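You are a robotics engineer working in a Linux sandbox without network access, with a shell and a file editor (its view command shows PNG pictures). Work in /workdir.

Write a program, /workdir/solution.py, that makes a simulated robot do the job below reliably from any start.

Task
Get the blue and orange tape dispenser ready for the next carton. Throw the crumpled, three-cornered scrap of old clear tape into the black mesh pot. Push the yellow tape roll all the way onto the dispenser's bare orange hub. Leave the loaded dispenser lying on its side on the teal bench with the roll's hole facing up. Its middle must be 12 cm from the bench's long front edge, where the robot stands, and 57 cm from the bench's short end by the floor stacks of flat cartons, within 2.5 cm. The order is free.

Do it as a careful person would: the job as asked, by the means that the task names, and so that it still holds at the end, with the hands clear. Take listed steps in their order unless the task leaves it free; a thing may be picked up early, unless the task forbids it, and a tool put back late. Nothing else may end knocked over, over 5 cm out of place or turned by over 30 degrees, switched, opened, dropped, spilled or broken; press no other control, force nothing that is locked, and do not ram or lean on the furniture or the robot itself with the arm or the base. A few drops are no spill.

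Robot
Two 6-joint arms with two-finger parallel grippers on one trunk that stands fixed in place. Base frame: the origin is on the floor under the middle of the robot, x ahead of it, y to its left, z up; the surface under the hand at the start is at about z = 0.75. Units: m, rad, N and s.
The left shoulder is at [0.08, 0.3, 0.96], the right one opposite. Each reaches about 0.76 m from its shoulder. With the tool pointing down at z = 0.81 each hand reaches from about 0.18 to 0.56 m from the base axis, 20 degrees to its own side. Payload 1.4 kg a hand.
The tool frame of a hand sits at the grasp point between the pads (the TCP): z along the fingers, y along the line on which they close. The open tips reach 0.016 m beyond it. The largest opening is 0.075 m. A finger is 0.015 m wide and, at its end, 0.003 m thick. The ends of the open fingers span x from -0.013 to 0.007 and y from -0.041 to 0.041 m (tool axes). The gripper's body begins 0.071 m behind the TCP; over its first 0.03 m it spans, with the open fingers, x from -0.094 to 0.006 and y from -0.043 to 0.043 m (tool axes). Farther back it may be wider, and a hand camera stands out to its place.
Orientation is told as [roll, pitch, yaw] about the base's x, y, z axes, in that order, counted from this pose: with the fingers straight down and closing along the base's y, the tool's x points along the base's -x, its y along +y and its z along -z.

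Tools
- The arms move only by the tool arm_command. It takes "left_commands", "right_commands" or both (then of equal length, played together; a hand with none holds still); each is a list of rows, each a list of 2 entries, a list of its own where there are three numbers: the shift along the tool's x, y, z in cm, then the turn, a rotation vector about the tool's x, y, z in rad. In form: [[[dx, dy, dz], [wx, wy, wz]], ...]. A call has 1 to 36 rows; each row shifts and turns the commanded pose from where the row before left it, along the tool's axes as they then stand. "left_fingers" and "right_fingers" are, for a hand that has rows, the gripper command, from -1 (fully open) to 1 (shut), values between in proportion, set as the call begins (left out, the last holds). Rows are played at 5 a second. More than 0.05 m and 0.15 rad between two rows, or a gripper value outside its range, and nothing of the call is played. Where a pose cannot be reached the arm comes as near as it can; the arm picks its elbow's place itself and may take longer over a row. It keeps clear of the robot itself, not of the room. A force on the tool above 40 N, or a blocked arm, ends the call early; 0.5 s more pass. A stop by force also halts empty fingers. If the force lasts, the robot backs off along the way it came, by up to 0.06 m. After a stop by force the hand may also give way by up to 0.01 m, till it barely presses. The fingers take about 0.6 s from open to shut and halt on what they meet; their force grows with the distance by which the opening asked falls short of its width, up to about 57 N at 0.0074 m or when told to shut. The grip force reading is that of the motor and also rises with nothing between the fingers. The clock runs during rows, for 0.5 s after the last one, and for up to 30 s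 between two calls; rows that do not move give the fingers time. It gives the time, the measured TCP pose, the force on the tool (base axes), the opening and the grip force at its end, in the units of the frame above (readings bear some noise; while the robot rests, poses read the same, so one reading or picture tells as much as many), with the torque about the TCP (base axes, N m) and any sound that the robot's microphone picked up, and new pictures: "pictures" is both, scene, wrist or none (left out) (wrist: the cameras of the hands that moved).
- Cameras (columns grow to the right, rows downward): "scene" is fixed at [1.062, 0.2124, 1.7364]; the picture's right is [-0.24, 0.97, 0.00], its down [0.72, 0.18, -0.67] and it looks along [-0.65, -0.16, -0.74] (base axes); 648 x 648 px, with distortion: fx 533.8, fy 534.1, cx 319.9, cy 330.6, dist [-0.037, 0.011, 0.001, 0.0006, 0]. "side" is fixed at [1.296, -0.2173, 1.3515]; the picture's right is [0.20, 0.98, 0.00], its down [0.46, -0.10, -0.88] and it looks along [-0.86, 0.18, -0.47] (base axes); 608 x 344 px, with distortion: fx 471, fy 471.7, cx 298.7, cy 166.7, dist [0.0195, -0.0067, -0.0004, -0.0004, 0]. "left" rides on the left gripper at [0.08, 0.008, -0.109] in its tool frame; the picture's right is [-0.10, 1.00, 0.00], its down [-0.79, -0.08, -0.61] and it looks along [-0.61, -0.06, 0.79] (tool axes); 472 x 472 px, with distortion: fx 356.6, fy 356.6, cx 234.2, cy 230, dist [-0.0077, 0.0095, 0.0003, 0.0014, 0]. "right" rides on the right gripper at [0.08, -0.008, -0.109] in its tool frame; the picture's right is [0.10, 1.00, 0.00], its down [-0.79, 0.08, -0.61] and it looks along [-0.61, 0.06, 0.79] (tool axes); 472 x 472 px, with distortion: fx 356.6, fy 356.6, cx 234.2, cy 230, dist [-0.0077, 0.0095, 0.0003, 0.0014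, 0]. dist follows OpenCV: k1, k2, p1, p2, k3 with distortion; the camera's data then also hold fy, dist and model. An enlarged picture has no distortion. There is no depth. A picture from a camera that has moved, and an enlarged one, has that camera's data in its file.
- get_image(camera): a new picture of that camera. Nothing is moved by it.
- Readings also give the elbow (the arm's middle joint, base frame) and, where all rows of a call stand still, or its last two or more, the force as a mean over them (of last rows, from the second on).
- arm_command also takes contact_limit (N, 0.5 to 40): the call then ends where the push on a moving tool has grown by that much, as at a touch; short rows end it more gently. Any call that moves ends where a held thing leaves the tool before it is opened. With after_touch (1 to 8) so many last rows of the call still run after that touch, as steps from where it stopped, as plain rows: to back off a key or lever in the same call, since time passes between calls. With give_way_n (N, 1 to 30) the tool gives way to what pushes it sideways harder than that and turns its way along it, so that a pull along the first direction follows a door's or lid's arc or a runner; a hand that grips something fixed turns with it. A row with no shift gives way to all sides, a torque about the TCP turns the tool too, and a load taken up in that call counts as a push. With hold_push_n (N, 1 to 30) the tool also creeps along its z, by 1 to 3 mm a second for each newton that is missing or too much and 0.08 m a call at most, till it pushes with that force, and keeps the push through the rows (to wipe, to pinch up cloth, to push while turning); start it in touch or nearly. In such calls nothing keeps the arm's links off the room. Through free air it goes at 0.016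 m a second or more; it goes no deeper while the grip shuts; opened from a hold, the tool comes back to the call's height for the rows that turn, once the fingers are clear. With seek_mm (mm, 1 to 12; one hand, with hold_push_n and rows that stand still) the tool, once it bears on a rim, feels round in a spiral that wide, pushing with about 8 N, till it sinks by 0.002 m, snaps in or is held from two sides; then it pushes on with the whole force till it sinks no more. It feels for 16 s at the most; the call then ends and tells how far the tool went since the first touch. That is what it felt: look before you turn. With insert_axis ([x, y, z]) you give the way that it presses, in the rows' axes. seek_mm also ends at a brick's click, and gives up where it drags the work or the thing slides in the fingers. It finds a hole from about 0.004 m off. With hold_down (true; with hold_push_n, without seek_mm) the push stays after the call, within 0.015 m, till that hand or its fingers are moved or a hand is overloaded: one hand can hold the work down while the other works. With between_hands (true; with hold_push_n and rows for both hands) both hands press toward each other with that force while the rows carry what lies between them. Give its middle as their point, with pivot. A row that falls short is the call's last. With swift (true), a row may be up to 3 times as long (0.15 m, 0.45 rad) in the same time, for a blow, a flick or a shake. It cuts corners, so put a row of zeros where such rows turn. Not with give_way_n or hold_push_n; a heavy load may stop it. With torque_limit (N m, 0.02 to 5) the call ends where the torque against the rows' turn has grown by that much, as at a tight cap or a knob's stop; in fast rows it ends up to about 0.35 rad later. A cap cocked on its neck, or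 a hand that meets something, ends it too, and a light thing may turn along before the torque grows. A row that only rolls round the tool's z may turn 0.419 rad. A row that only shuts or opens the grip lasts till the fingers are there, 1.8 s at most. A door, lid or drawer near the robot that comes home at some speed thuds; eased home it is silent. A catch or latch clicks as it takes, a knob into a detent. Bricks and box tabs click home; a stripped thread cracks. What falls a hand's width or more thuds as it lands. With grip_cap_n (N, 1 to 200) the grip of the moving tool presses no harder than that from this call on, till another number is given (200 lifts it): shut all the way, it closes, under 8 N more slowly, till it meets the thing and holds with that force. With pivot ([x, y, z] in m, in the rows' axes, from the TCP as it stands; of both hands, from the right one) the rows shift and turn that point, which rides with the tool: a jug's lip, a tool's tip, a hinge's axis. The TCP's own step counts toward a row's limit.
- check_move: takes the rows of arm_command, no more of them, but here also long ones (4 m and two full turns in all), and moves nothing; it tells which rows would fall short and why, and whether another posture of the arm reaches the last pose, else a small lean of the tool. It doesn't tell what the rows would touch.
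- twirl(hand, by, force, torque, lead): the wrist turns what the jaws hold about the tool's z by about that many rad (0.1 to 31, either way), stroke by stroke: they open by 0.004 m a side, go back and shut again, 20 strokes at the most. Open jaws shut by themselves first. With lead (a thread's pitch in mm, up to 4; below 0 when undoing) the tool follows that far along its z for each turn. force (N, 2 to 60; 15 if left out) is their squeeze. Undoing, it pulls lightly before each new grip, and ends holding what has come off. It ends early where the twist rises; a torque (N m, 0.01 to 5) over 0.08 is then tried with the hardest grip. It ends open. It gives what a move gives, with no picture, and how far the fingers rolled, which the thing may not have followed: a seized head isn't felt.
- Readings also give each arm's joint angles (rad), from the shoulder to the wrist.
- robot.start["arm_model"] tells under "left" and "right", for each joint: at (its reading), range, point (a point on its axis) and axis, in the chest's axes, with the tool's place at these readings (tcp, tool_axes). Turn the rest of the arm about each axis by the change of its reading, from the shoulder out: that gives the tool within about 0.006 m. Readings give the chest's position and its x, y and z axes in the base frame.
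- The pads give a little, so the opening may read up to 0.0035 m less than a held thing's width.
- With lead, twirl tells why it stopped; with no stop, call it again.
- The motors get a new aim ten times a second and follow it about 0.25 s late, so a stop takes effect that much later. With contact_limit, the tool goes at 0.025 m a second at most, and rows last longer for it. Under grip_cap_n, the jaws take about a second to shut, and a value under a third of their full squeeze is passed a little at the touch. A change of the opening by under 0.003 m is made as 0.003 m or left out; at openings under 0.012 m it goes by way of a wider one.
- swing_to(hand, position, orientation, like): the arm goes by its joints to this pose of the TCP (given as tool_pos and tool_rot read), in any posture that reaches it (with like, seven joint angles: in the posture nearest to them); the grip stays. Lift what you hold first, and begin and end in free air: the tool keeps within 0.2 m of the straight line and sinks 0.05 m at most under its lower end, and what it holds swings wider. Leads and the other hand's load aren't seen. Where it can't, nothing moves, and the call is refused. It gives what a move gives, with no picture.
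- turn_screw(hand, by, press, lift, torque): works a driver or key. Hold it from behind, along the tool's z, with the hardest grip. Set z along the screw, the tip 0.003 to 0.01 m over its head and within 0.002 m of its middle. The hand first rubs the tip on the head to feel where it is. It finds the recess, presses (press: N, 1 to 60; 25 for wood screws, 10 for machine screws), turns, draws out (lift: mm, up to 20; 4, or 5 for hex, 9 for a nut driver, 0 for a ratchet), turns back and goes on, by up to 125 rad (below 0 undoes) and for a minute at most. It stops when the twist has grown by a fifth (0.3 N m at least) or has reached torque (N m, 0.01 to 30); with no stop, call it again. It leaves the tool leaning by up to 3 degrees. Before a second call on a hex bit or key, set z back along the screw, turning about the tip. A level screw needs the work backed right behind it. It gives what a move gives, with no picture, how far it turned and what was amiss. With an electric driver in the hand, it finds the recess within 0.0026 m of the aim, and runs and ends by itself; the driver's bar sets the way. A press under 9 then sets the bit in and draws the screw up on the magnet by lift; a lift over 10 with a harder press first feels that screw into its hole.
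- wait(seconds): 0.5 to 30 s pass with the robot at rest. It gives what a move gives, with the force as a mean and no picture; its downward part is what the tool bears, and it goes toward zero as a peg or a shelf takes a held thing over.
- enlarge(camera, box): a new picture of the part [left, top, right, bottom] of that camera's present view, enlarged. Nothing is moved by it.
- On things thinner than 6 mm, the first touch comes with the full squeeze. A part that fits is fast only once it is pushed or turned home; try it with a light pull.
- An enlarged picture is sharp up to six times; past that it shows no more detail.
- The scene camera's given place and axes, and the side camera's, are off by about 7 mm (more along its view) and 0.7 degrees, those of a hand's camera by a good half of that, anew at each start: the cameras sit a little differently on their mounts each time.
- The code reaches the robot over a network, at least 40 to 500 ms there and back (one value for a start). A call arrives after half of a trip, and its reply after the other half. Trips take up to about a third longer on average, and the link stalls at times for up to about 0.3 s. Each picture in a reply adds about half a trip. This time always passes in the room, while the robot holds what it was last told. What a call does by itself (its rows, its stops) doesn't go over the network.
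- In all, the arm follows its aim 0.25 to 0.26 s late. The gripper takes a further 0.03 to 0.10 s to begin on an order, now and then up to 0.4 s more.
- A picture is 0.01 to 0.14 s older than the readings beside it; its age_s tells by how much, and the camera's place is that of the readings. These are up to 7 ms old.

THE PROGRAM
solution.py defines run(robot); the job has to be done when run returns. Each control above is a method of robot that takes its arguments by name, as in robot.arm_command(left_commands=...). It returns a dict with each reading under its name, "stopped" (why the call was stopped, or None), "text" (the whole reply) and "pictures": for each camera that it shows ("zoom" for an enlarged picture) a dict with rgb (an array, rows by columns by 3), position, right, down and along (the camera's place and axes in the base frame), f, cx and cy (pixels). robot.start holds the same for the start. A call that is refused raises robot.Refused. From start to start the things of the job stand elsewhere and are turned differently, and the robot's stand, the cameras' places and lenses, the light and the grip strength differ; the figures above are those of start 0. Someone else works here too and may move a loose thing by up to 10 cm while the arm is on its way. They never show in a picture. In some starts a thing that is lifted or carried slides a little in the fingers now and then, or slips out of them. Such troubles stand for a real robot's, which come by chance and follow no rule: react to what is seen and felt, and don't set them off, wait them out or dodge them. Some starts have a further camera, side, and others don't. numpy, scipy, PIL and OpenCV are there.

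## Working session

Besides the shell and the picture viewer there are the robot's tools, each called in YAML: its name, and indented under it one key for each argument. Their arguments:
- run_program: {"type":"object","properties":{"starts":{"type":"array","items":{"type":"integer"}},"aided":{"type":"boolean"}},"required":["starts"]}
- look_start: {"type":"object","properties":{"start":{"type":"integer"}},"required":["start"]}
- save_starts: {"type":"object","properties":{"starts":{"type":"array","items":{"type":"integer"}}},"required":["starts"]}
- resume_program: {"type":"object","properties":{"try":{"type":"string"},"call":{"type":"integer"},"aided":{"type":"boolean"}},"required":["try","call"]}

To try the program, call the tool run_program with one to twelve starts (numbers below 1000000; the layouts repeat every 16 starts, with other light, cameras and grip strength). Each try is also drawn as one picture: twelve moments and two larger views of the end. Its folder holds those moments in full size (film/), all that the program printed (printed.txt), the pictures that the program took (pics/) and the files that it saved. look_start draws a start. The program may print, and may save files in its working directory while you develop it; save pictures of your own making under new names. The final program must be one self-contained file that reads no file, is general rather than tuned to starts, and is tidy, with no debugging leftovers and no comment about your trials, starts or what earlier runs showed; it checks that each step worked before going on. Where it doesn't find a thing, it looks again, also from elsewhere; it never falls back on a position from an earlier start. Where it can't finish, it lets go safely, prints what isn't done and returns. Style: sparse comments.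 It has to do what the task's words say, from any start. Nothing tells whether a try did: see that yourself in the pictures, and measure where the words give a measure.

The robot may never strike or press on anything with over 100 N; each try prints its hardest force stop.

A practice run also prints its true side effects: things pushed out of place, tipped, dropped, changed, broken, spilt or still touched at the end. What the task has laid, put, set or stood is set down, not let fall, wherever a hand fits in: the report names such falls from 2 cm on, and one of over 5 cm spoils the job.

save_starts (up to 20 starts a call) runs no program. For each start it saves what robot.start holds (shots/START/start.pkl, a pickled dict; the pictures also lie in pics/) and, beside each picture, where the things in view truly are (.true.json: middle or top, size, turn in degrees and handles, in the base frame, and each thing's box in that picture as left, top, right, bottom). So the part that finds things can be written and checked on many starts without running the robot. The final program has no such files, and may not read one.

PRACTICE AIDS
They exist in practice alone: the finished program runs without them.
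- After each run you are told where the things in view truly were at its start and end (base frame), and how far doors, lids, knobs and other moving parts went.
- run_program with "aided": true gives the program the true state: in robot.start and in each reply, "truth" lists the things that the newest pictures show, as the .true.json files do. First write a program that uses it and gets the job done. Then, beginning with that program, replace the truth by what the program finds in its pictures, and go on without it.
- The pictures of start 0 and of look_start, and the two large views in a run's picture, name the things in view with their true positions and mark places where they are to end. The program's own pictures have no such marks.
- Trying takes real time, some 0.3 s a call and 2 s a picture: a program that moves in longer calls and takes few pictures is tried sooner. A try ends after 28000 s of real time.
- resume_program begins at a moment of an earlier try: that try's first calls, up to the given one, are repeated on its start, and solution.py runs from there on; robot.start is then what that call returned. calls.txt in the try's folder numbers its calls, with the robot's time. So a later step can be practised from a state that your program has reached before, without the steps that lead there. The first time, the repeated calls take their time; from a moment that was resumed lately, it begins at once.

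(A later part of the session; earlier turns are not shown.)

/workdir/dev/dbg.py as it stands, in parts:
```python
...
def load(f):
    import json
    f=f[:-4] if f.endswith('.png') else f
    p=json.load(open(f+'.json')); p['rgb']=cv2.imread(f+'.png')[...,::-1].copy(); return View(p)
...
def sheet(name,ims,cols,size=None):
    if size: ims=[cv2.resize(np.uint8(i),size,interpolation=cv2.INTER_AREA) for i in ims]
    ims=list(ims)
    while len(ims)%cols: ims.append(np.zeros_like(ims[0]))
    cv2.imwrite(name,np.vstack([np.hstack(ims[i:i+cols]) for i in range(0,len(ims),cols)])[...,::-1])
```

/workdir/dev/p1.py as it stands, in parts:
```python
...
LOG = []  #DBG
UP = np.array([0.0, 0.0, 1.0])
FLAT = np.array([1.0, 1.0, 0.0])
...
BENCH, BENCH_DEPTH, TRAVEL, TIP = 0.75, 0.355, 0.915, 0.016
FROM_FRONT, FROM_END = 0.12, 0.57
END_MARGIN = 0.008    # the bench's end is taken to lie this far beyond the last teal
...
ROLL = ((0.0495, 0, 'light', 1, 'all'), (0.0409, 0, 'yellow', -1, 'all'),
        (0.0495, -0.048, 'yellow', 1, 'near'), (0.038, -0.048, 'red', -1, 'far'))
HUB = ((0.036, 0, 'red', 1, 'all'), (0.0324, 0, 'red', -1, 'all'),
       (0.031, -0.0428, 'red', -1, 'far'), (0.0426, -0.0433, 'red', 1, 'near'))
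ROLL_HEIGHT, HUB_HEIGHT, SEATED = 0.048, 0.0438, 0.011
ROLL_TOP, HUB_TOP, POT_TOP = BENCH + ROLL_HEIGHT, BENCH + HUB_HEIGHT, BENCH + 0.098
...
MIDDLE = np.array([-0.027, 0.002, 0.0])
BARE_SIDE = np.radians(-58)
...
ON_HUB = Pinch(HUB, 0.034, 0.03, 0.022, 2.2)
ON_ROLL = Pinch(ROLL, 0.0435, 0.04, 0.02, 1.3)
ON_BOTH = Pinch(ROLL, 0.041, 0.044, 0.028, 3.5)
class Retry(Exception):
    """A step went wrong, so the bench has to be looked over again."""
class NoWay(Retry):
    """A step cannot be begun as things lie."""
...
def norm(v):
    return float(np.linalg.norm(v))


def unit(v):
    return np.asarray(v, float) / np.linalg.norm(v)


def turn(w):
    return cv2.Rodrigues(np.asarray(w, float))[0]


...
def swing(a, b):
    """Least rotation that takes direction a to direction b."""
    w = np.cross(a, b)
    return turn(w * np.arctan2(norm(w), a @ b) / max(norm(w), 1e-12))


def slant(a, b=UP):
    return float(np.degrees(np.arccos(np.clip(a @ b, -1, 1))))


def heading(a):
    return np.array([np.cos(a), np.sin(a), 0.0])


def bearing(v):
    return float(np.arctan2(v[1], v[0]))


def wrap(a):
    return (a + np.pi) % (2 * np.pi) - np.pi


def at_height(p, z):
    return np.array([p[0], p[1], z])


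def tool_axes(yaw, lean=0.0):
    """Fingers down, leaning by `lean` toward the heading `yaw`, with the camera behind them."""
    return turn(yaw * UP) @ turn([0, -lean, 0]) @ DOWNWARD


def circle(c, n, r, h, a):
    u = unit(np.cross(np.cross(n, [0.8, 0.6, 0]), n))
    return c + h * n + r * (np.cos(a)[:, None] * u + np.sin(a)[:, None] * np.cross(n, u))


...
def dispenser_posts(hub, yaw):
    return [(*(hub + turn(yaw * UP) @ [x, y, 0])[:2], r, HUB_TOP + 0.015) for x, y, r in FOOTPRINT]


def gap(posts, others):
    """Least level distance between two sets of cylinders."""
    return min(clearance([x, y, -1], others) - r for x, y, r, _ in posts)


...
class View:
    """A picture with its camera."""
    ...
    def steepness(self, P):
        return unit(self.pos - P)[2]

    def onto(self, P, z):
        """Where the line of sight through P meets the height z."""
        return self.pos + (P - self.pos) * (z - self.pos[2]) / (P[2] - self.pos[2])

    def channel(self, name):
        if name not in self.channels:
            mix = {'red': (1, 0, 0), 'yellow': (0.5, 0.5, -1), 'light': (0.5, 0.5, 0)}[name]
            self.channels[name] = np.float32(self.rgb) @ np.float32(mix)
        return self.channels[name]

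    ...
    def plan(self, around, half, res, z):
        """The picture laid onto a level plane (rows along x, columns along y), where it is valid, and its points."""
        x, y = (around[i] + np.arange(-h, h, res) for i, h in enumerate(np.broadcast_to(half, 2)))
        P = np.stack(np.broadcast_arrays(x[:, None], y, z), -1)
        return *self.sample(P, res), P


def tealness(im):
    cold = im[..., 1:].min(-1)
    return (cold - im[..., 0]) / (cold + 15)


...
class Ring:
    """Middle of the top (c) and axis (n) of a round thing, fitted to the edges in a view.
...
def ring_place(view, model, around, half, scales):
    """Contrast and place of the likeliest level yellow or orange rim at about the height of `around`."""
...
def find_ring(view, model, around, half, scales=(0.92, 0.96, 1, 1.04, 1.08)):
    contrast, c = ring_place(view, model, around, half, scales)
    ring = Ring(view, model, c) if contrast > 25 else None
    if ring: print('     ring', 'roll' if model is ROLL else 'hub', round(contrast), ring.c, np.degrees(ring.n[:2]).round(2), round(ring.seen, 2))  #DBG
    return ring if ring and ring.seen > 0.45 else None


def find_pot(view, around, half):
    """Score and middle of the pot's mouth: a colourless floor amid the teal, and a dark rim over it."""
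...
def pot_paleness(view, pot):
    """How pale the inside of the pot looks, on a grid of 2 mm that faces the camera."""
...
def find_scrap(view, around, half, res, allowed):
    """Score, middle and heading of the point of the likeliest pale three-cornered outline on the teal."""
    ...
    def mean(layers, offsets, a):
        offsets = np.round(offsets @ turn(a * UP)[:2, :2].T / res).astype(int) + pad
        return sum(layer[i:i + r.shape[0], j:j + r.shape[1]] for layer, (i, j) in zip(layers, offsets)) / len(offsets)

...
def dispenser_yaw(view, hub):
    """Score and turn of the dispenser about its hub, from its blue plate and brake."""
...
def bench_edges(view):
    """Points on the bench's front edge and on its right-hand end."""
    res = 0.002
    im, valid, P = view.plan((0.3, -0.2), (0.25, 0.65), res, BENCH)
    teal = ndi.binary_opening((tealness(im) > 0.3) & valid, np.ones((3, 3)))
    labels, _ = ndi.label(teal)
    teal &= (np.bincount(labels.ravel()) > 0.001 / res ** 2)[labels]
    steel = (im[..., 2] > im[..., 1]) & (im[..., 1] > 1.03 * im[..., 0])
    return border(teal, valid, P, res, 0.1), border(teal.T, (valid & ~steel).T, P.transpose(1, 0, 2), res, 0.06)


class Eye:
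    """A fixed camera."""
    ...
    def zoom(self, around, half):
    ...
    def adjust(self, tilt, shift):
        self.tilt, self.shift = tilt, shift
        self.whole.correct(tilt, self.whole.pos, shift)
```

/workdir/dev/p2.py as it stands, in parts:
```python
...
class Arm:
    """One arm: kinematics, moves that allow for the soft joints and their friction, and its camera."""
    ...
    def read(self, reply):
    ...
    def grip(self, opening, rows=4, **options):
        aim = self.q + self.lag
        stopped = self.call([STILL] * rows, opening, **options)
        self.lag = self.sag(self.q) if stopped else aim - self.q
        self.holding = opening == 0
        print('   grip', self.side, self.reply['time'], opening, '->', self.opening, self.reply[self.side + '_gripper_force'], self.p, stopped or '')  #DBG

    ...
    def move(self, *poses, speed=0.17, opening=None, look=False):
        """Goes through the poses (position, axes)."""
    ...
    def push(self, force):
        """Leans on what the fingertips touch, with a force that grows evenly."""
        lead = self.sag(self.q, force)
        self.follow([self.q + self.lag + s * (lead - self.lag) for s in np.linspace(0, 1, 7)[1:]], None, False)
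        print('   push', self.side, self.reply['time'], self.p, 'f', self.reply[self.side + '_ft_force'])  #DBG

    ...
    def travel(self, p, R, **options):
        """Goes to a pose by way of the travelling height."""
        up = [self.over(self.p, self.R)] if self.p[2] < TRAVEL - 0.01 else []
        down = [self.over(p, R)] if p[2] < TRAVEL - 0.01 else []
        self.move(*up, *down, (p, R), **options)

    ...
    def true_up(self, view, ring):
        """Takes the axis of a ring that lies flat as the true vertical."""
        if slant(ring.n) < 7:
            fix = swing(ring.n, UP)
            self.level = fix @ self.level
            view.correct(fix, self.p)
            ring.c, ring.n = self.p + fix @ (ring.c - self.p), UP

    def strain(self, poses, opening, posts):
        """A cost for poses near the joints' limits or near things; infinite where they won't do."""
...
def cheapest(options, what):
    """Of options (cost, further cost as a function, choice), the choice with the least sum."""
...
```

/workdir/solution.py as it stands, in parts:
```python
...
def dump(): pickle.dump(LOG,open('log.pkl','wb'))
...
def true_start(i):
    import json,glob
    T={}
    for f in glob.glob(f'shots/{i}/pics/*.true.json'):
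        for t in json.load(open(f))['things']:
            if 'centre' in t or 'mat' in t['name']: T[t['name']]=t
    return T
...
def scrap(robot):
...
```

View /workdir/v/a.png

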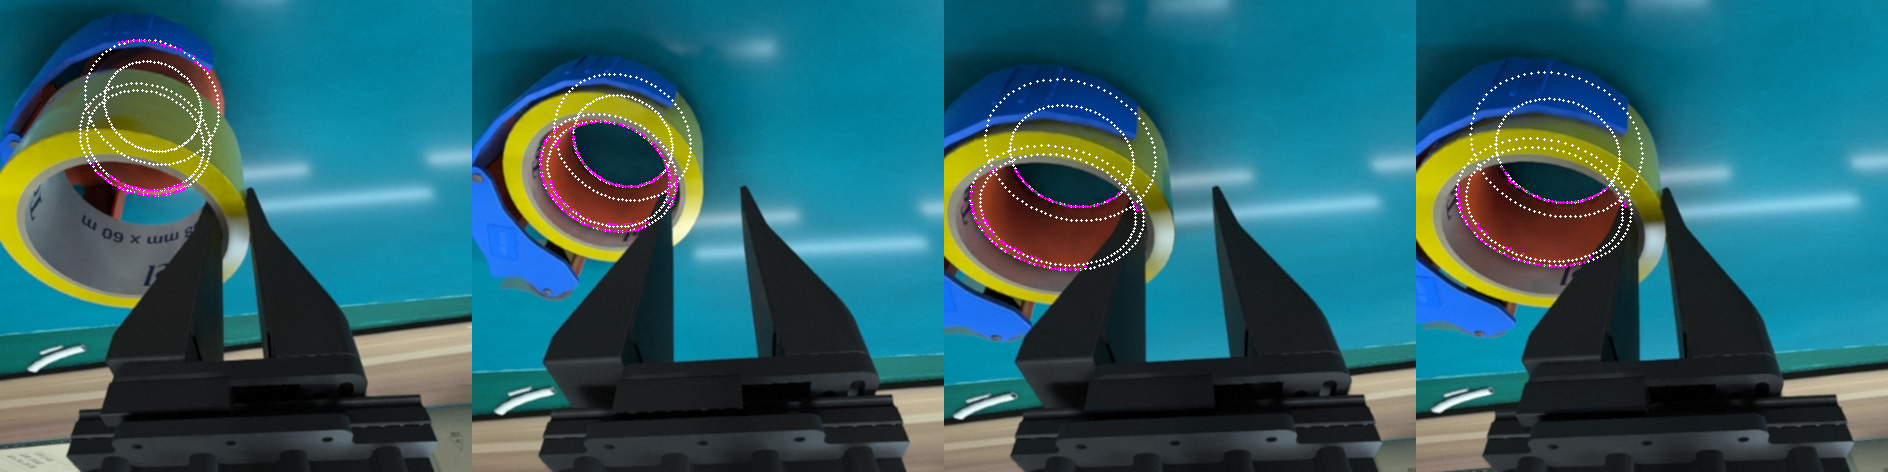

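```bash
cd /workdir && sed -i "s/'light': (0.5, 0.5, 0)}/'light': (0.5, 0.5, 0), 'orange': (1, -1, 0)}/" dev/p1.py && sed -i "s/^ROLL_HEIGHT, HUB_HEIGHT, SEATED/HUB_IN_BORE = ((0.036, 0, 'orange', 1, 'all'), (0.0324, 0, 'red', -1, 'all'), (0.031, -0.0428, 'orange', -1, 'far'))\nROLL_HEIGHT, HUB_HEIGHT, SEATED/" dev/p1.py && cat > t3.py <<'E'
for f in 'p1 p2 dbg'.split(): exec(open(f'dev/{f}.py').read())
P='runs/009_start2/pics/'
for n,z,c in (('043',.864,(.355,.032)),('059',.803,(.354,.03)),('058',.803,(.354,.03)),('055',.806,(.354,.03))):
    v=load(P+n+'_left.png'); g=find_ring(v,ROLL,np.r_[c,z],.06)
    for d in (.005,.011,.018) if z<.85 else (.069,):
        h=Ring(v,HUB_IN_BORE,g.c-d*g.n,g.n,free=3 if z<.85 else 2,hidden=g.hides); print(n,d,1000*(h.c-g.c)@g.n,1000*np.cross(h.c-g.c,g.n),h.seen)
ims=[]
for i,cam in ((13,'scene'),(15,'scene'),(61,'scene'),(69,'scene'),(76,'scene'),(76,'side')):
    s=pickle.load(open(f'shots/{i}/start.pkl','rb')); v=View(s['pictures'][cam])
    im,ok,_=v.plan((.3,-.2),(.25,.65),.002,.75); m=(tealness(im)>.3)&ok
    ims+=[np.uint8(im),np.uint8(np.dstack([m]*3)*255)]
sheet('v/a.png',ims,2)
E
python t3.py
```

```text
     ring roll 94 [0.3545 0.0323 0.8625] [0.07 2.3 ] 0.65
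043 0.069 -68.9669931486076 [ 0.8981  2.6377 -0.107 ] 0.225
     ring roll 119 [0.3533 0.0271 0.8049] [0.46 2.82] 0.87
059 0.005 -13.313586179459936 [-0.89   -0.7303  0.0431] 0.475
059 0.011 -13.313583719851469 [-0.89   -0.7303  0.0431] 0.475
059 0.018 -13.31358073120659 [-0.89   -0.7303  0.0431] 0.475
     ring roll 75 [0.3531 0.0286 0.8043] [0.29 2.79] 0.6
058 0.005 -12.06329214865161 [ 0.0189  0.5143 -0.0251] 0.2375
058 0.011 -12.063292165484734 [ 0.0189  0.5143 -0.0251] 0.2375
058 0.018 -12.0632910130389 [ 0.0189  0.5143 -0.0251] 0.2375
     ring roll 92 [0.353  0.0332 0.8064] [-0.15  2.4 ] 0.67
055 0.005 -15.48123743626345 [-0.9255  0.7037 -0.032 ] 0.18333333333333332
055 0.011 -15.481239352415303 [-0.9255  0.7037 -0.032 ] 0.18333333333333332
055 0.018 -15.481244268578301 [-0.9255  0.7037 -0.032 ] 0.18333333333333332
```

View /workdir/v/a.png

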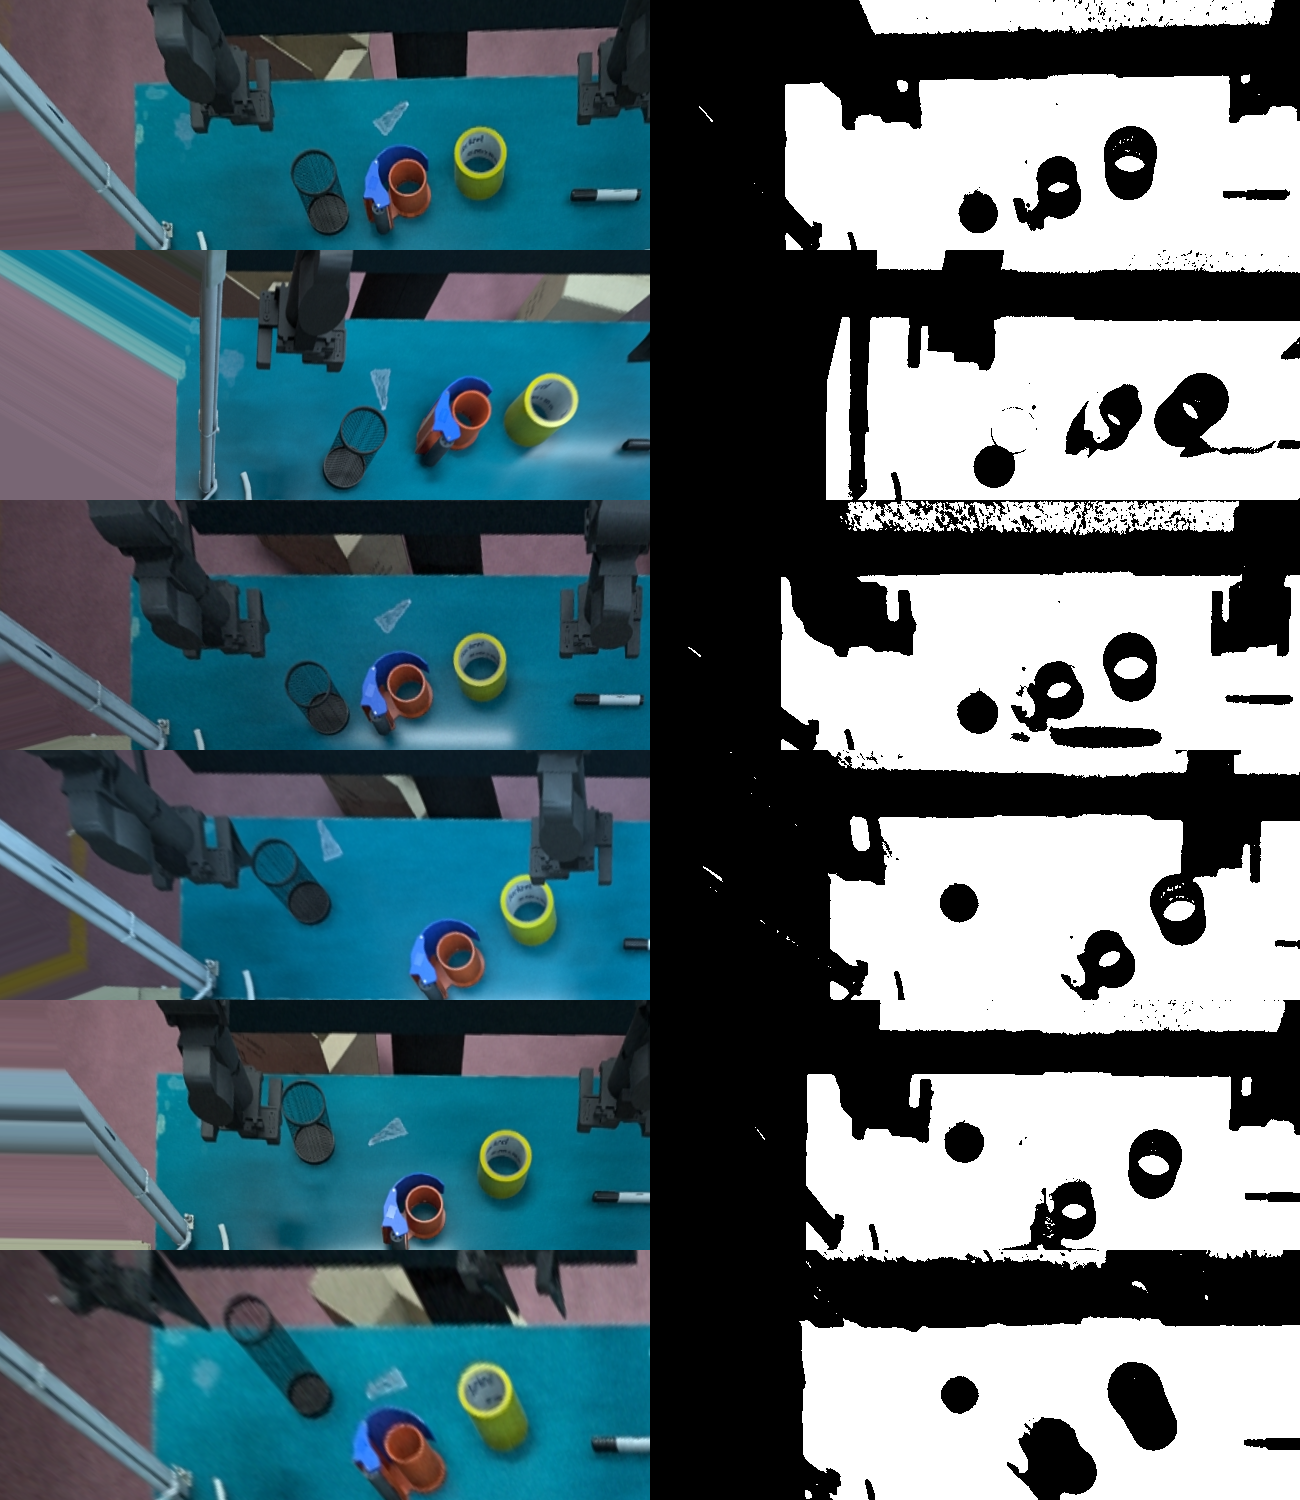

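```bash
cd /workdir && python - <<'E'
s=open('dev/p1.py').read()
s=s.replace("""    teal = ndi.binary_opening((tealness(im) > 0.3) & valid, np.ones((3, 3)))
    labels""","""    depth = (im[..., 1:].min(-1) - im[..., 0]) * valid
    teal = ndi.binary_opening(depth > 0.4 * np.median(np.append(depth[depth > 35], 80)), np.ones((3, 3)))
    labels""")
open('dev/p1.py','w').write(s)
E
cat > dev/p3.py <<'E'


# The job

class Scene:
    """Where things lie; of each the clearest sighting is kept."""

    def __init__(self):
        self.roll = self.hub = self.yaw = self.pot = self.scrap = None
        self.loaded, self.merits = False, {}

    def offer(self, thing, merit, **found):
        if merit > self.merits.get(thing, 0):
            self.merits[thing] = merit
            vars(self).update(found)

    @property
    def middle(self):
        return self.hub + turn(self.yaw * UP) @ MIDDLE

    @property
    def roll_astray(self):
        return self.roll and not self.loaded and (slant(self.roll.n) > 5 or self.roll.c[2] > ROLL_TOP + 0.015)

    def posts(self, but=''):
        """The things as upright cylinders."""
        posts = []
        if self.pot is not None and 'pot' not in but:
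            posts.append((*self.pot[:2], 0.04, POT_TOP))
        if self.roll and not self.loaded and 'roll' not in but:
            posts.append((*self.roll.c[:2], 0.05, self.roll.c[2]))
        if self.hub is not None and 'dispenser' not in but:
            posts += dispenser_posts(self.hub, self.yaw)
        if self.scrap and 'scrap' not in but:
            posts.append((*self.scrap[0][:2], 0.04, BENCH + 0.011))
        return posts


class Job:
    def __init__(self, robot):
        self.robot = robot
        self.arms = self.left, self.right = Arm(robot, 'left'), Arm(robot, 'right')
        self.scene, self.eyes = Scene(), []
        self.corner = self.goal = None
        self.empty_pot, self.false_scraps = {}, []
        self.binned = self.scrap_lost = self.seated = False
        self.rest = None    # where the thing in hand is to be put down if a step fails

    # Looking

    def park(self):
        for arm in sorted(self.arms, key=lambda arm: abs(arm.p[1])):
            arm.park()

    def level_eyes(self):
        """Sets the fixed cameras level and to scale by a ring on the bench, and brings them to agree on its place."""
        self.eyes = [Eye(self.robot, name) for name in ('scene', 'side') if name in self.robot.start['pictures']]
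        if ONLY: self.eyes = [e for e in self.eyes if e.name in ONLY]  #DBG
        for model, z in ((ROLL, ROLL_TOP), (HUB, HUB_TOP)):
            marks = {}
            for eye in self.eyes:
                _, c = ring_place(eye.whole, model, np.array([0.43, 0, z]), 0.4, [1])
                ring = Ring(eye.zoom(c - 0.02 * UP, (0.06, 0.06, 0.03)), model, c)
                print('  level', eye.name, ring.c, np.degrees(ring.n[:2]), round(ring.seen, 2))  #DBG
                if ring.seen > 0.6 and slant(ring.n) < 3:
                    tilt = swing(ring.n, UP)
                    marks[eye] = tilt, eye.whole.pos + tilt @ (ring.c - eye.whole.pos)
            if marks:
                agreed = at_height(np.mean([c for _, c in marks.values()], 0), z)
                for eye, (tilt, c) in marks.items():
                    eye.adjust(tilt, agreed - c)
                self.eyes = list(marks)
                return

    def find_goal(self):
        views = sorted((eye.whole for eye in self.eyes), key=lambda view: -view.steepness(np.array([0.3, -0.2, BENCH])))
        edges = [bench_edges(view) for view in views]
        front = next((front for front, _ in edges if front is not None), None)
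        end = next((end for _, end in edges if end is not None), None)
        print('  edges', [[None if e is None else (len(e), e.mean(0)) for e in pair] for pair in edges])  #DBG
        if NO_END: end = None  #DBG
        if front is None:
            front = self.look_for_edge(0, [(x, -0.1) for x in (0.25, 0.33, 0.18)], -np.pi / 2)
        if end is None:
            end = self.look_for_edge(1, [(front[:, 0].mean() + 0.14, y) for y in (-0.55, -0.47, -0.63)], 0)
        slope = np.polyfit(front[:, 1], front[:, 0], 1)[0] if len(front) > 150 else 0
        inward, along = unit([1, -slope, 0]), unit([slope, 1, 0])
        self.corner = (front @ inward).mean() * inward + (end @ along).mean() * along + BENCH * UP
        self.goal = self.corner + FROM_FRONT * inward + (FROM_END - END_MARGIN) * along
        print('  goal', self.goal, 'corner', self.corner, 'slope', np.degrees(slope))  #DBG

    def look_for_edge(self, which, places, yaw):
        """Finds an edge of the bench with the right hand's camera, then measures it from close above."""
        arm, R = self.right, tool_axes(yaw)
        for x, y in places:
            arm.travel(np.array([x, y, TRAVEL]), R, look=True)
            edge = bench_edges(arm.view())[which]
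            if edge is not None:
                p = np.array([x, y, BENCH + 0.06])
                p[which] = edge[:, which].mean()
                if which == 1:
                    arm.move((p, R), look=True)
                    closer = bench_edges(arm.view())[which]
                    print('  wrist edge', edge.mean(0), None if closer is None else closer.mean(0))  #DBG
                    edge = edge if closer is None else closer
                return edge
        raise Retry("the bench's edges were not found")

    def scrap_may_lie(self, P):
        d = P - self.corner
        ok = (d[..., 0] > 0) & (d[..., 0] < BENCH_DEPTH - 0.02) & (d[..., 1] > 0.16)
        for place in self.false_scraps:
            ok &= np.linalg.norm((P - place) * FLAT, axis=-1) > 0.02
        return ok

    def take_in(self, view, around, half, eye=None, arm=None):
        """Adds to the scene what a view shows."""
        scene = self.scene
        trust = view.steepness(around) * (1 if eye else 0.3)
        roll = find_ring(view, ROLL, at_height(around, ROLL_TOP), half, (1, 1.05, 1.1))
        hubs = []
        if roll:
            if arm and roll.c[2] < ROLL_TOP + 0.02:
                arm.true_up(view, roll)
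            scene.offer('roll', trust * roll.seen, roll=roll)
            if slant(roll.n) < 8 and roll.c[2] < HUB_TOP + 0.04:
                hubs.append((at_height(roll.c, HUB_TOP), roll.seen, True))
        hub = find_ring(view, HUB, at_height(around, HUB_TOP), half, [1])
        if hub and slant(hub.n) < 10 and not (roll and norm((hub.c - roll.c) * FLAT) < 0.02):
            hubs.append((view.onto(hub.c, HUB_TOP), hub.seen, False))
        for c, seen, loaded in hubs:
            score, yaw = dispenser_yaw(view, c)
            print('     yaw', round(score, 2), round(np.degrees(yaw)), loaded)  #DBG
            if score > 0.3:
                scene.offer('dispenser', trust * seen, hub=c, yaw=yaw, loaded=loaded)
        score, pot = find_pot(view, around, half)
        print('     pot', round(score, 2), pot)  #DBG
        if score > 0.3:
            scene.offer('pot', trust * score, pot=pot)
            if eye and not self.binned:
                pale = pot_paleness(view, pot)
                gain = pale - ndi.grey_dilation(self.empty_pot.setdefault(eye.name, pale), (5, 5))
                print('     in pot', (gain > 0.12).sum())  #DBG
                self.binned = (gain > 0.12).sum() > 50
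        if not self.binned:
            score, c, a = find_scrap(view, around, half, 0.002, self.scrap_may_lie)
            print('     scrap', round(score, 2), c, round(np.degrees(a)))  #DBG
            if score > 0.68:
                scene.offer('scrap', score - 0.6 + 0.1 * trust, scrap=(c, a))

    def complete(self):
        scene = self.scene
        scrap_known = self.binned or scene.pot is not None and (scene.scrap or self.scrap_lost)
        return scrap_known and scene.roll and (scene.hub is not None or scene.roll_astray)

    def survey(self):
        """Looks the bench over with the hands out of the way, and with their cameras too if a thing is not found."""
        self.park()
        last, self.scene = self.scene, Scene()
        around, half = self.corner + [BENCH_DEPTH / 2, 0.5, 0], (0.2, 0.42)
        print('survey', self.left.reply['time'], self.right.reply['time'])  #DBG
        for eye in self.eyes:
            self.take_in(eye.zoom(around + 0.03 * UP, (*half, 0.04)), around, half, eye=eye)
        for arm, along in ((self.right, 0.3), (self.right, 0.5), (self.left, 0.55), (self.left, 0.75)):
            for inward in (0.11, 0.25):
                if self.complete():
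                    break
                (self.left if arm is self.right else self.right).park()
                around = self.corner + [inward, along, 0]
                R = tool_axes(0.6 * bearing(around - arm.base), 0.2)
                arm.travel(*arm.over(around - 0.22 * R[:, 2] - 0.03 * R[:, 0], R), look=True)
                self.take_in(arm.view(), around, 0.22, arm=arm)
        if self.binned:
            self.scene.scrap = None
        self.scrap_lost = not self.binned and not self.scene.scrap
        self.seated &= self.scene.loaded
        if self.scene.pot is None:
            self.scene.pot = last.pot
        self.park()
        s = self.scene; print('  scene: roll', s.roll and s.roll.c, 'hub', s.hub, s.yaw and round(np.degrees(s.yaw)), 'loaded', s.loaded, 'pot', s.pot, 'scrap', s.scrap, 'binned', self.binned, 'off', s.hub is not None and (1000 * (s.middle - self.goal)[:2]).round(1))  #DBG

    def sight(self, arm, model, c, flat=True):
        """A ring that ought to be near c, as the hand's camera sees it."""
        view = arm.view()
        ring = find_ring(view, model, c, 0.09)
        if not ring or norm(ring.c - c) > 0.04:
            raise Retry('a thing is no longer where it was seen')
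        if flat:
            arm.true_up(view, ring)
        return ring

    def posts(self, but=''):
        pole = self.corner + [0.33, 0.035, 0]
        return self.scene.posts(but) + [(*pole[:2], 0.035, 2.0)]

    # Taking and letting go

    def let_go(self):
        """Puts down what is in hand and draws the fingers out."""
        for arm in self.arms:
            if arm.holding and arm.opening > 0.003 and self.rest:
                try:
                    self.rest()
                except Retry as trouble:
                    print('while putting down:', trouble)
            arm.load = (0.0, np.zeros(3))
            if arm.holding:
                arm.grip(min(0.075, max(0.03, arm.opening + 0.016)))
        self.rest = None

    @staticmethod
    def check_hold(arm, thing):
        if arm.opening < 0.003:
            raise Retry(f'the {thing} is not in the hand')

    @staticmethod
    def pinch_poses(pinch, c, n, R, side):
        """The poses for the first look, the second look and the pinch; `side` is +1 if the tool's y points outward."""
        p = c + side * pinch.radius * R[:, 1] - pinch.depth * n - TIP * (R[:, 2] @ n) * n + 0.005 * np.cross(n, R[:, 1]) * -1
        return [(p - back * R[:, 2], R) for back in (0.1, 0.04, 0)]

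    def pinch(self, arm, pinch, ring_c, ring_n, R, side):
        """Takes a ring by its wall; gives the ring as it lay."""
        flat = slant(ring_n) < 5
        arm.travel(*self.pinch_poses(pinch, ring_c, ring_n, R, side)[0], opening=pinch.opening, look=True)
        ring = self.sight(arm, pinch.model, ring_c, flat)
        arm.move(self.pinch_poses(pinch, ring.c, ring.n, R, side)[1], speed=0.12, look=True)
        last, ring = ring, self.sight(arm, pinch.model, ring.c, flat)
        if norm(ring.c - last.c) > 0.012:
            raise Retry('a thing has been moved')
        p, _ = self.pinch_poses(pinch, ring.c, ring.n, R, side)[2]
        arm.move((p, R), speed=0.06)
        if norm(arm.p - p) > 0.009:
            raise Retry('the fingers met something')
        arm.grip(0, grip_cap_n=200, pictures='wrist')
        self.check_hold(arm, 'ring')
        arm.load = (pinch.weight, arm.R.T @ (ring.c - arm.p))
        return ring

    def in_hand(self, arm, model, held):
        """The ring in the fingers, given its middle and axis in the tool's axes as last seen, which are brought up to date."""
        self.check_hold(arm, 'ring')
        view, c, n = arm.view(), arm.p + arm.R @ held[0], arm.R @ held[1]
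        ring = Ring(view, model, c, n, slack=0.008)
        if ring.seen < 0.5:
            tries = [Ring(view, model, c - drop * UP, unit(n + tilt * d), slack=0.008)
                     for drop, tilt in ((0.006, 0.15), (0.014, 0.3)) for d in circle(0, UP, 1, 0, np.arange(4) * np.pi / 2)]
            ring = max([ring, *tries], key=lambda ring: ring.seen)
        print('     held', ring.c, np.degrees(ring.n[:2]).round(1), round(ring.seen, 2), 'in tool', (1000 * arm.R.T @ (ring.c - arm.p)).round(1))  #DBG
        if ring.seen < 0.35:
            raise Retry('the ring in the hand cannot be made out')
        held[:] = arm.R.T @ (ring.c - arm.p), arm.R.T @ ring.n
        return ring

    # The scrap

    @staticmethod
    def scrap_poses(c, a, R):
        p = at_height(c - 0.008 * heading(a), BENCH + 0.012)
        return [(p - back * R[:, 2], R) for back in (0.12, 0.045, 0)]

    @staticmethod
    def pot_poses(pot, yaw, lean, side, pour, offset):
        """The poses for a look at the pot, for tipping the scrap over it, and for letting go."""
        look, R = tool_axes(yaw, lean), tool_axes(yaw, pour)
        p = pot - (R @ offset) * FLAT
        return [(pot - look @ [0.02, 0.04 * side, 0.095], look), (p + 0.075 * UP, R), (p + 0.026 * UP, R)]

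    def bin_scrap(self):
        (c, a), pot = self.scene.scrap, self.scene.pot
        if pot is None:
            raise NoWay('the pot was not found')
        others, posts = self.posts('scrap'), self.posts()

        def pour_plan(arm, lean, flip):
            pour, offset = min(lean + 1, 1.2), tool_axes(0, lean).T @ [0.016 if flip else -0.024, 0, -0.01]
            straight = bearing(pot - arm.base)
            return cheapest([(abs(aside) + tip, lambda *way: arm.strain(self.pot_poses(pot, *way), 0.04, posts),
                              (straight + aside, tip, arm.outward, pour, offset))
                             for aside, tip in product((0, 0.4, -0.4, 0.8, -0.8, 1.2, -1.2), (0, 0.25, 0.5, 0.7))], 'the pot')

        def further(arm, R, lean, flip, skew):
            cost = arm.strain(self.scrap_poses(c, a, R), 0.06, others)
            try:
                return cost + (cost < np.inf and not pour_plan(arm, lean, flip))
            except NoWay:
                return np.inf

        arm, R, lean, flip, skew = cheapest([
            (2 * (arm is self.left) + 0.2 * flip + 2 * abs(lean) + 3 * abs(skew), further,
             (arm, tool_axes(a + skew + np.pi * (not flip), lean), lean, flip, skew))
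            for arm, flip, lean, skew in product(self.arms, (False, True), (0, 0.2, -0.2, 0.4, -0.4), (0, 0.25, -0.25))], 'the scrap')
        way = pour_plan(arm, lean, flip)

        for step in range(2):
            pose = self.scrap_poses(c, a, R)[step]
            arm.move(pose, speed=0.12, look=True) if step else arm.travel(*pose, opening=0.06, look=True)
            score, seen, turned = find_scrap(arm.view(), c, 0.1, 0.001, lambda P: np.linalg.norm(P - c, axis=-1) < 0.045)
            print('     scrap', round(score, 2), seen, round(np.degrees(turned)))  #DBG
            if score < 0.6:
                self.false_scraps += [c] * (not step)
                raise Retry('the scrap is not where it was seen')
            if abs(wrap(turned - a)) > 0.5:
                raise Retry('the scrap does not lie as it was seen')
            c, a, R = seen, turned, turn(wrap(turned - a) * UP) @ R
        pick = self.scrap_poses(c, a, R)[2]
        arm.move((pick[0] - 0.012 * R[:, 2], R), speed=0.07)
        arm.move(pick, speed=0.03)
        arm.grip(0, rows=8, grip_cap_n=15)
        self.check_hold(arm, 'scrap')
        self.rest = lambda: arm.travel(pick[0] + 0.005 * UP, R, speed=0.1)

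        arm.travel(*self.pot_poses(pot, *way)[0], look=True)
        self.check_hold(arm, 'scrap')
        score, pot = find_pot(arm.view(), pot, 0.17)
        print('     pot', round(score, 2), pot)  #DBG
        if score < 0.3:
            raise Retry('the pot is not where it was seen')
        if norm(pot - self.scene.pot) > 0.04:
            way = pour_plan(arm, lean, flip)
        _, tipped, release = self.pot_poses(pot, *way)
        arm.move(tipped)
        self.check_hold(arm, 'scrap')
        arm.move(release, speed=0.07)
        arm.grip(arm.opening + 0.016, rows=5)
        arm.move(tipped, speed=0.1)

    # The dispenser

    def carry_ways(self):
        """Ways over the bench for the dispenser, as (cost, hub's places, turn at the end)."""
        scene, posts, ways = self.scene, self.posts('dispenser'), []
        detours = [np.zeros(3)] + [r * heading(a) for r in (0.04, 0.08, 0.13) for a in np.arange(8) * np.pi / 4]
        for spin, detour in product((0, 0.4, -0.4, 0.9, -0.9), detours):
            end = at_height(self.goal - turn((scene.yaw + spin) * UP) @ MIDDLE, HUB_TOP)
            via = (scene.hub + end) / 2 + detour
            line = np.vstack([np.linspace(scene.hub, via, 9)[1:], np.linspace(via, end, 9)[1:]])
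            free = min(gap(dispenser_posts(c, scene.yaw + spin * (k + 1) / 16), posts) for k, c in enumerate(line))
            if free > 0.004 and 0.04 < via[0] - self.corner[0] < BENCH_DEPTH - 0.04:
                ways.append((2 * abs(spin) + 10 * norm(detour) + 100 * max(0, 0.018 - free), (via, end), spin))
        return sorted(ways, key=lambda way: way[0])[:3]

    def place_dispenser(self):
        scene, posts = self.scene, self.posts('dispenser')
        pinch, top = (ON_BOTH, scene.roll.c) if scene.loaded else (ON_HUB, scene.hub)

        def carry_poses(p, R, places, spin, hub):
            return [(c + turn(s * spin * UP) @ (p - hub), turn(s * spin * UP) @ R) for c, s in zip(places, (0.5, 1))]

        def further(arm, R, side, places, spin):
            poses = self.pinch_poses(pinch, top, UP, R, side)
            return arm.strain(poses + carry_poses(*poses[2], places, spin, scene.hub), pinch.opening, posts)

        arm, R, side, places, spin = cheapest([
            (cost + 0.5 * (arm is self.right) + 1.5 * lean + 0.4 * abs(aside - 0.5) + 0.3 * abs(aside), further,
             (arm, tool_axes(scene.yaw + BARE_SIDE + aside - side * np.pi / 2, lean), side, places, spin))
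            for (cost, places, spin), arm, side, aside, lean
            in product(self.carry_ways(), self.arms, (1, -1), np.arange(-0.75, 0.8, 0.25), (0, 0.15, 0.3, 0.45, 0.6))], "the dispenser's place")

        lay = self.pinch(arm, pinch, top, UP, R, side)
        floor, shift = arm.p[2], (lay.c - top) * FLAT
        held = [arm.R.T @ (lay.c - arm.p), arm.R.T @ UP]
        gripped = self.in_hand(arm, pinch.model, held)

        def set_down():
            arm.load = (0.0, np.zeros(3))
            arm.move((at_height(arm.p, floor), arm.R), speed=0.03)

        self.rest = set_down
        arm.move((arm.p + 0.014 * UP, R), speed=0.04, look=True)
        ring = self.in_hand(arm, pinch.model, held)
        hub = at_height(ring.c, HUB_TOP)
        poses = carry_poses(at_height(arm.p, floor + 0.014), R, [c + shift for c in places], spin, hub)
        arm.move(*poses, speed=0.07, look=True)
        ring = self.in_hand(arm, pinch.model, held)
        arm.load = (0.0, np.zeros(3))
        down = at_height(places[1] + shift, gripped.c[2] - 0.001) - ring.c
        arm.move((at_height(arm.p + down, max(arm.p[2] + down[2], floor - 0.002)), poses[1][1]), speed=0.03)
        arm.grip(pinch.opening)
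        arm.move((arm.p + 0.04 * UP, arm.R), speed=0.08)

    # The roll

    @staticmethod
    def roll_pose(held, R, bottom, n):
        """The hand's pose, near the axes R, that puts the middle of the roll's underside there, with the axis n."""
        R = swing(R @ held[1], n) @ R
        return bottom + ROLL_HEIGHT * n - R @ held[0], R

    def load_roll(self):
        scene, posts = self.scene, self.posts('roll')
        roll, bare = scene.roll, scene.yaw + BARE_SIDE

        def further(arm, R, side, R_hub):
            high = self.pinch_poses(ON_ROLL, scene.hub + 0.08 * UP, UP, R_hub, side)[2:]
            low = self.pinch_poses(ON_ROLL, scene.hub + 0.015 * UP, UP, R_hub, side)[2:]
            return max(arm.strain(self.pinch_poses(ON_ROLL, roll.c, UP, R, side), ON_ROLL.opening, posts),
                       arm.strain(high + low, ON_ROLL.opening, self.posts('roll dispenser')))

        arm, R, side, R_hub = cheapest([
            (0.5 * (arm is self.right) + 2.5 * lean + 0.5 * abs(aside - 0.25) + 0.7 * abs(spin), further,
             (arm, tool_axes(bare + aside + spin - side * np.pi / 2, lean), side, tool_axes(bare + aside - side * np.pi / 2, lean)))
            for arm, side, aside, spin, lean
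            in product(self.arms, (1, -1), np.arange(-0.75, 0.8, 0.25), (0, 0.5, -0.5, 1, -1, 1.6, -1.6), (0, 0.15, 0.3, 0.45))], 'the roll')

        arm.travel(*self.pinch_poses(ON_ROLL, scene.hub + 0.07 * UP, UP, R_hub, side)[2], opening=ON_ROLL.opening, look=True)
        hub = self.sight(arm, HUB, scene.hub).c
        lay = self.pinch(arm, ON_ROLL, roll.c, UP, R, side)
        held = [arm.R.T @ (lay.c - arm.p), arm.R.T @ UP]
        home = self.in_hand(arm, ROLL, held).c - ROLL_HEIGHT * UP
        hover = hub[2] + 0.024

        def put_back():
            here = arm.p + arm.R @ (held[0] - ROLL_HEIGHT * held[1])
            if norm((here - home) * FLAT) > 0.02:
                arm.move(self.roll_pose(held, arm.R, at_height(here, hover), UP), self.roll_pose(held, R, at_height(home, hover), UP), speed=0.1)
            arm.move(self.roll_pose(held, R, home, UP), speed=0.05)

        self.rest = put_back
        arm.move((arm.p + (hover - home[2]) * UP, R), speed=0.08, look=True)
        self.in_hand(arm, ROLL, held)
        for _ in range(3):
            hub = self.aim_roll(arm, held, R_hub, hub, hover)
            if self.thread_roll(arm, held, R_hub, hub, heading(bare + 0.15)):
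                break
            arm.move((at_height(arm.p, arm.p[2] + 0.03), arm.R), speed=0.05)
        else:
            raise Retry('the roll did not go onto the hub')
        arm.load = (0.0, np.zeros(3))
        arm.move(self.roll_pose(held, R_hub, hub - 0.034 * UP, UP), speed=0.035)
        arm.grip(0.032)
        arm.move((arm.p + 0.04 * UP, arm.R), speed=0.08)
        scene.hub, scene.loaded = hub, True
        self.press_roll(arm)

    def aim_roll(self, arm, held, R, hub, hover):
        """Holds the roll over the hub and looks at the hub's rim through it."""
        arm.move(self.roll_pose(held, R, at_height(hub, hover), UP), speed=0.1, look=True)
        roll, view = self.in_hand(arm, ROLL, held), arm.view()
        rim = Ring(view, HUB_IN_BORE, hub, slack=0.007, free=2, hidden=roll.hides)
        print('     through the bore', (1000 * (rim.c - hub)).round(1), round(rim.seen, 2))  #DBG
        if rim.seen < 0.1 or norm(rim.c - hub) > 0.012:
            raise Retry('the hub is not under the roll')
        return rim.c

    def thread_roll(self, arm, held, R, hub, out):
        """Hooks the tilted roll over the hub from its bare side, slides it home and rights it."""
        def pose(height, aside, tilt):
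            return self.roll_pose(held, R, hub + height * UP + aside * out, unit(UP + np.tan(np.radians(tilt)) * out))

        arm.move(pose(0.012, 0.006, 10), speed=0.06, look=True)
        self.in_hand(arm, ROLL, held)
        arm.move(pose(0.001, 0.006, 10), pose(0.001, -0.006, 10), pose(-0.005, -0.005, 3), pose(-0.016, -0.001, 0), speed=0.025, look=True)
        roll = self.in_hand(arm, ROLL, held)
        bottom = roll.c - ROLL_HEIGHT * roll.n
        print('     roll bottom', (1000 * (bottom - hub)).round(1), round(slant(roll.n), 1))  #DBG
        return bottom[2] < hub[2] - 0.009 and slant(roll.n) < 6

    def press_roll(self, near=None):
        """Pushes the roll home with two fingertips, and looks how deep the hub's rim lies in it."""
        scene, posts = self.scene, self.posts('dispenser')
        top = scene.hub + SEATED * UP

        def poses(c, R, out):
            tips = c + 0.022 * out - R @ [0.003, 0, TIP]
            return [(c - R @ [0.025, 0, 0.085], R), (tips + 0.012 * UP, R), (tips - 0.003 * UP, R)]

        arm, R, out = cheapest([
            (3 * (arm is not (near or self.left)) + 2 * lean + abs(aside), lambda arm, R, out: arm.strain(poses(top, R, out), 0.073, posts),
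             (arm, tool_axes(scene.yaw + BARE_SIDE + aside + flip, lean), heading(scene.yaw + BARE_SIDE + aside)))
            for arm, flip, aside, lean in product(self.arms, (0, np.pi), np.arange(-1.5, 1.6, 0.3), (0, 0.2, 0.4))], 'the roll on its hub')
        if near and arm is not near:
            near.park()
        arm.travel(*poses(top, R, out)[0], opening=0.073, look=True)
        roll = self.sight(arm, ROLL, top)
        for force in (14, 24, 30):
            look, over, touch = poses(roll.c, R, out)
            arm.move(over, speed=0.1)
            arm.move(touch, speed=0.03)
            arm.push(-force * UP)
            arm.push(0 * UP)
            arm.move(over, look, speed=0.1, look=True)
            roll = self.sight(arm, ROLL, roll.c, flat=False)
            rim = Ring(arm.view(), HUB_IN_BORE, roll.c - 0.013 * roll.n, roll.n, free=3, hidden=roll.hides)
            print('     seat', round(1000 * (roll.c - rim.c) @ roll.n, 1), round(rim.seen, 2), round(slant(roll.n), 1))  #DBG
            self.seated = rim.seen > 0.2 and (roll.c - rim.c) @ roll.n < SEATED + 0.0035
            if self.seated:
                return
        raise Retry('the roll is not fully home')

    # The whole

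    def undone(self, within=0.025):
        """What is left to do, each with the step that can do it as things lie, or None."""
        scene, left = self.scene, []
        if not self.binned:
            left.append(('the scrap is not seen in the pot', scene.scrap and self.bin_scrap))
        if scene.hub is None or norm((scene.middle - self.goal) * FLAT) > within:
            left.append(('the dispenser is not on its place', scene.hub is not None and not scene.roll_astray and self.place_dispenser))
        if not self.seated:
            ready = scene.roll and scene.hub is not None and not scene.roll_astray
            left.append(('the roll is not home on the hub', self.press_roll if scene.loaded else ready and self.load_roll))
        return left

    def work(self):
        self.park()
        self.level_eyes()
        self.find_goal()
        tries = Counter()
        while True:
            self.survey()
            for what, step in self.undone(within=0.014):
                if not step or tries[what] >= 6:
                    continue
                print('STEP', step.__name__)  #DBG
                try:
                    step()
                except NoWay as trouble:
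                    print(trouble)
                    continue
                except Retry as trouble:
                    print(trouble)
                tries[what] += 1
                self.let_go()
                break
            else:
                return


def run(robot):
    LOG.append(robot.start)  #DBG
    job = Job(robot)
    for action in (job.work, job.let_go, job.park):
        try:
            action()
        except (Retry, robot.Refused) as trouble:
            print(trouble)
        except Exception:  #DBG
            traceback.print_exc()  #DBG
    left = [what for what, _ in job.undone()]
    print('Not done: ' + '; '.join(left) if left else 'Done.')
    pickle.dump([{k: v for k, v in r.items() if k != 'pictures'} for r in LOG], open('log.pkl', 'wb'))  #DBG
ONLY, NO_END = None, False  #DBG
E
cat > build.sh <<'E'
#!/bin/bash
cd /workdir
if [ "$1" = final ]; then cat dev/p1.py dev/p2.py dev/p3.py | grep -v '#DBG$' > solution.py; else cat dev/p1.py dev/p2.py dev/p3.py > solution.py; [ -n "$1" ] && echo "$1" >> solution.py; fi
python -m py_compile solution.py && wc solution.py
E
chmod +x build.sh; ./build.sh
cat > t4.py <<'E'
import time
for f in 'p1 p2 p3 dbg'.split(): exec(open(f'dev/{f}.py').read())
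class Stop(Exception): pass
class Rb:
    def arm_command(self,**k): raise Stop()
for i in range(16):
    r=Rb(); r.start=pickle.load(open(f'shots/{i}/start.pkl','rb')); T=true_start(i); M=np.array(T['teal bench mat']['top'])
    j=Job(r); j.corner=M+[-.18,-.624,0]; j.goal=M+[-.06,-.062,0]; s=j.scene
    class G: pass
    s.roll=G(); s.roll.c=at_height(T['new tape roll']['centre'],ROLL_TOP); s.roll.n=UP; s.hub=at_height(T['tape hub']['centre'],HUB_TOP); s.yaw=np.radians(118); s.pot=at_height(T['pen pot']['centre'],POT_TOP)
    s.scrap=(np.array(T['crumpled tape scrap']['centre']),np.radians(T['crumpled tape scrap']['yaw']-90))
    print('==',i)
    for step in (j.bin_scrap,j.place_dispenser,j.load_roll,j.press_roll):
        t=time.time()
        try: step()
        except Stop: pass
        except Retry as e: print('!!',e)
        if time.time()-t>1: print('   time',round(time.time()-t,1))
        if step==j.bin_scrap: s.scrap=None
        if step==j.place_dispenser: s.hub=at_height(j.goal-turn(s.yaw*UP)@MIDDLE,HUB_TOP)
E
python t4.py | grep -v "plan the pot" 
```

```text
 1192  7614 57905 solution.py
== 0Traceback (most recent call last):
  File "/workdir/t4.py", line 15, in <module>
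    try: step()
         ~~~~^^
  File "<string>", line 289, in bin_scrap
  File "<string>", line 203, in cheapest
    return _wrapfunc(a, 'round', decimals=decimals, out=out)
    return _wrapit(obj, method, *args, **kwds)
    result = getattr(arr, method)(*args, **kwds)
numpy._core._exceptions._UFuncOutputCastingError: Cannot cast ufunc 'multiply' output from dtype('float64') to dtype('bool') with casting rule 'same_kind'
```

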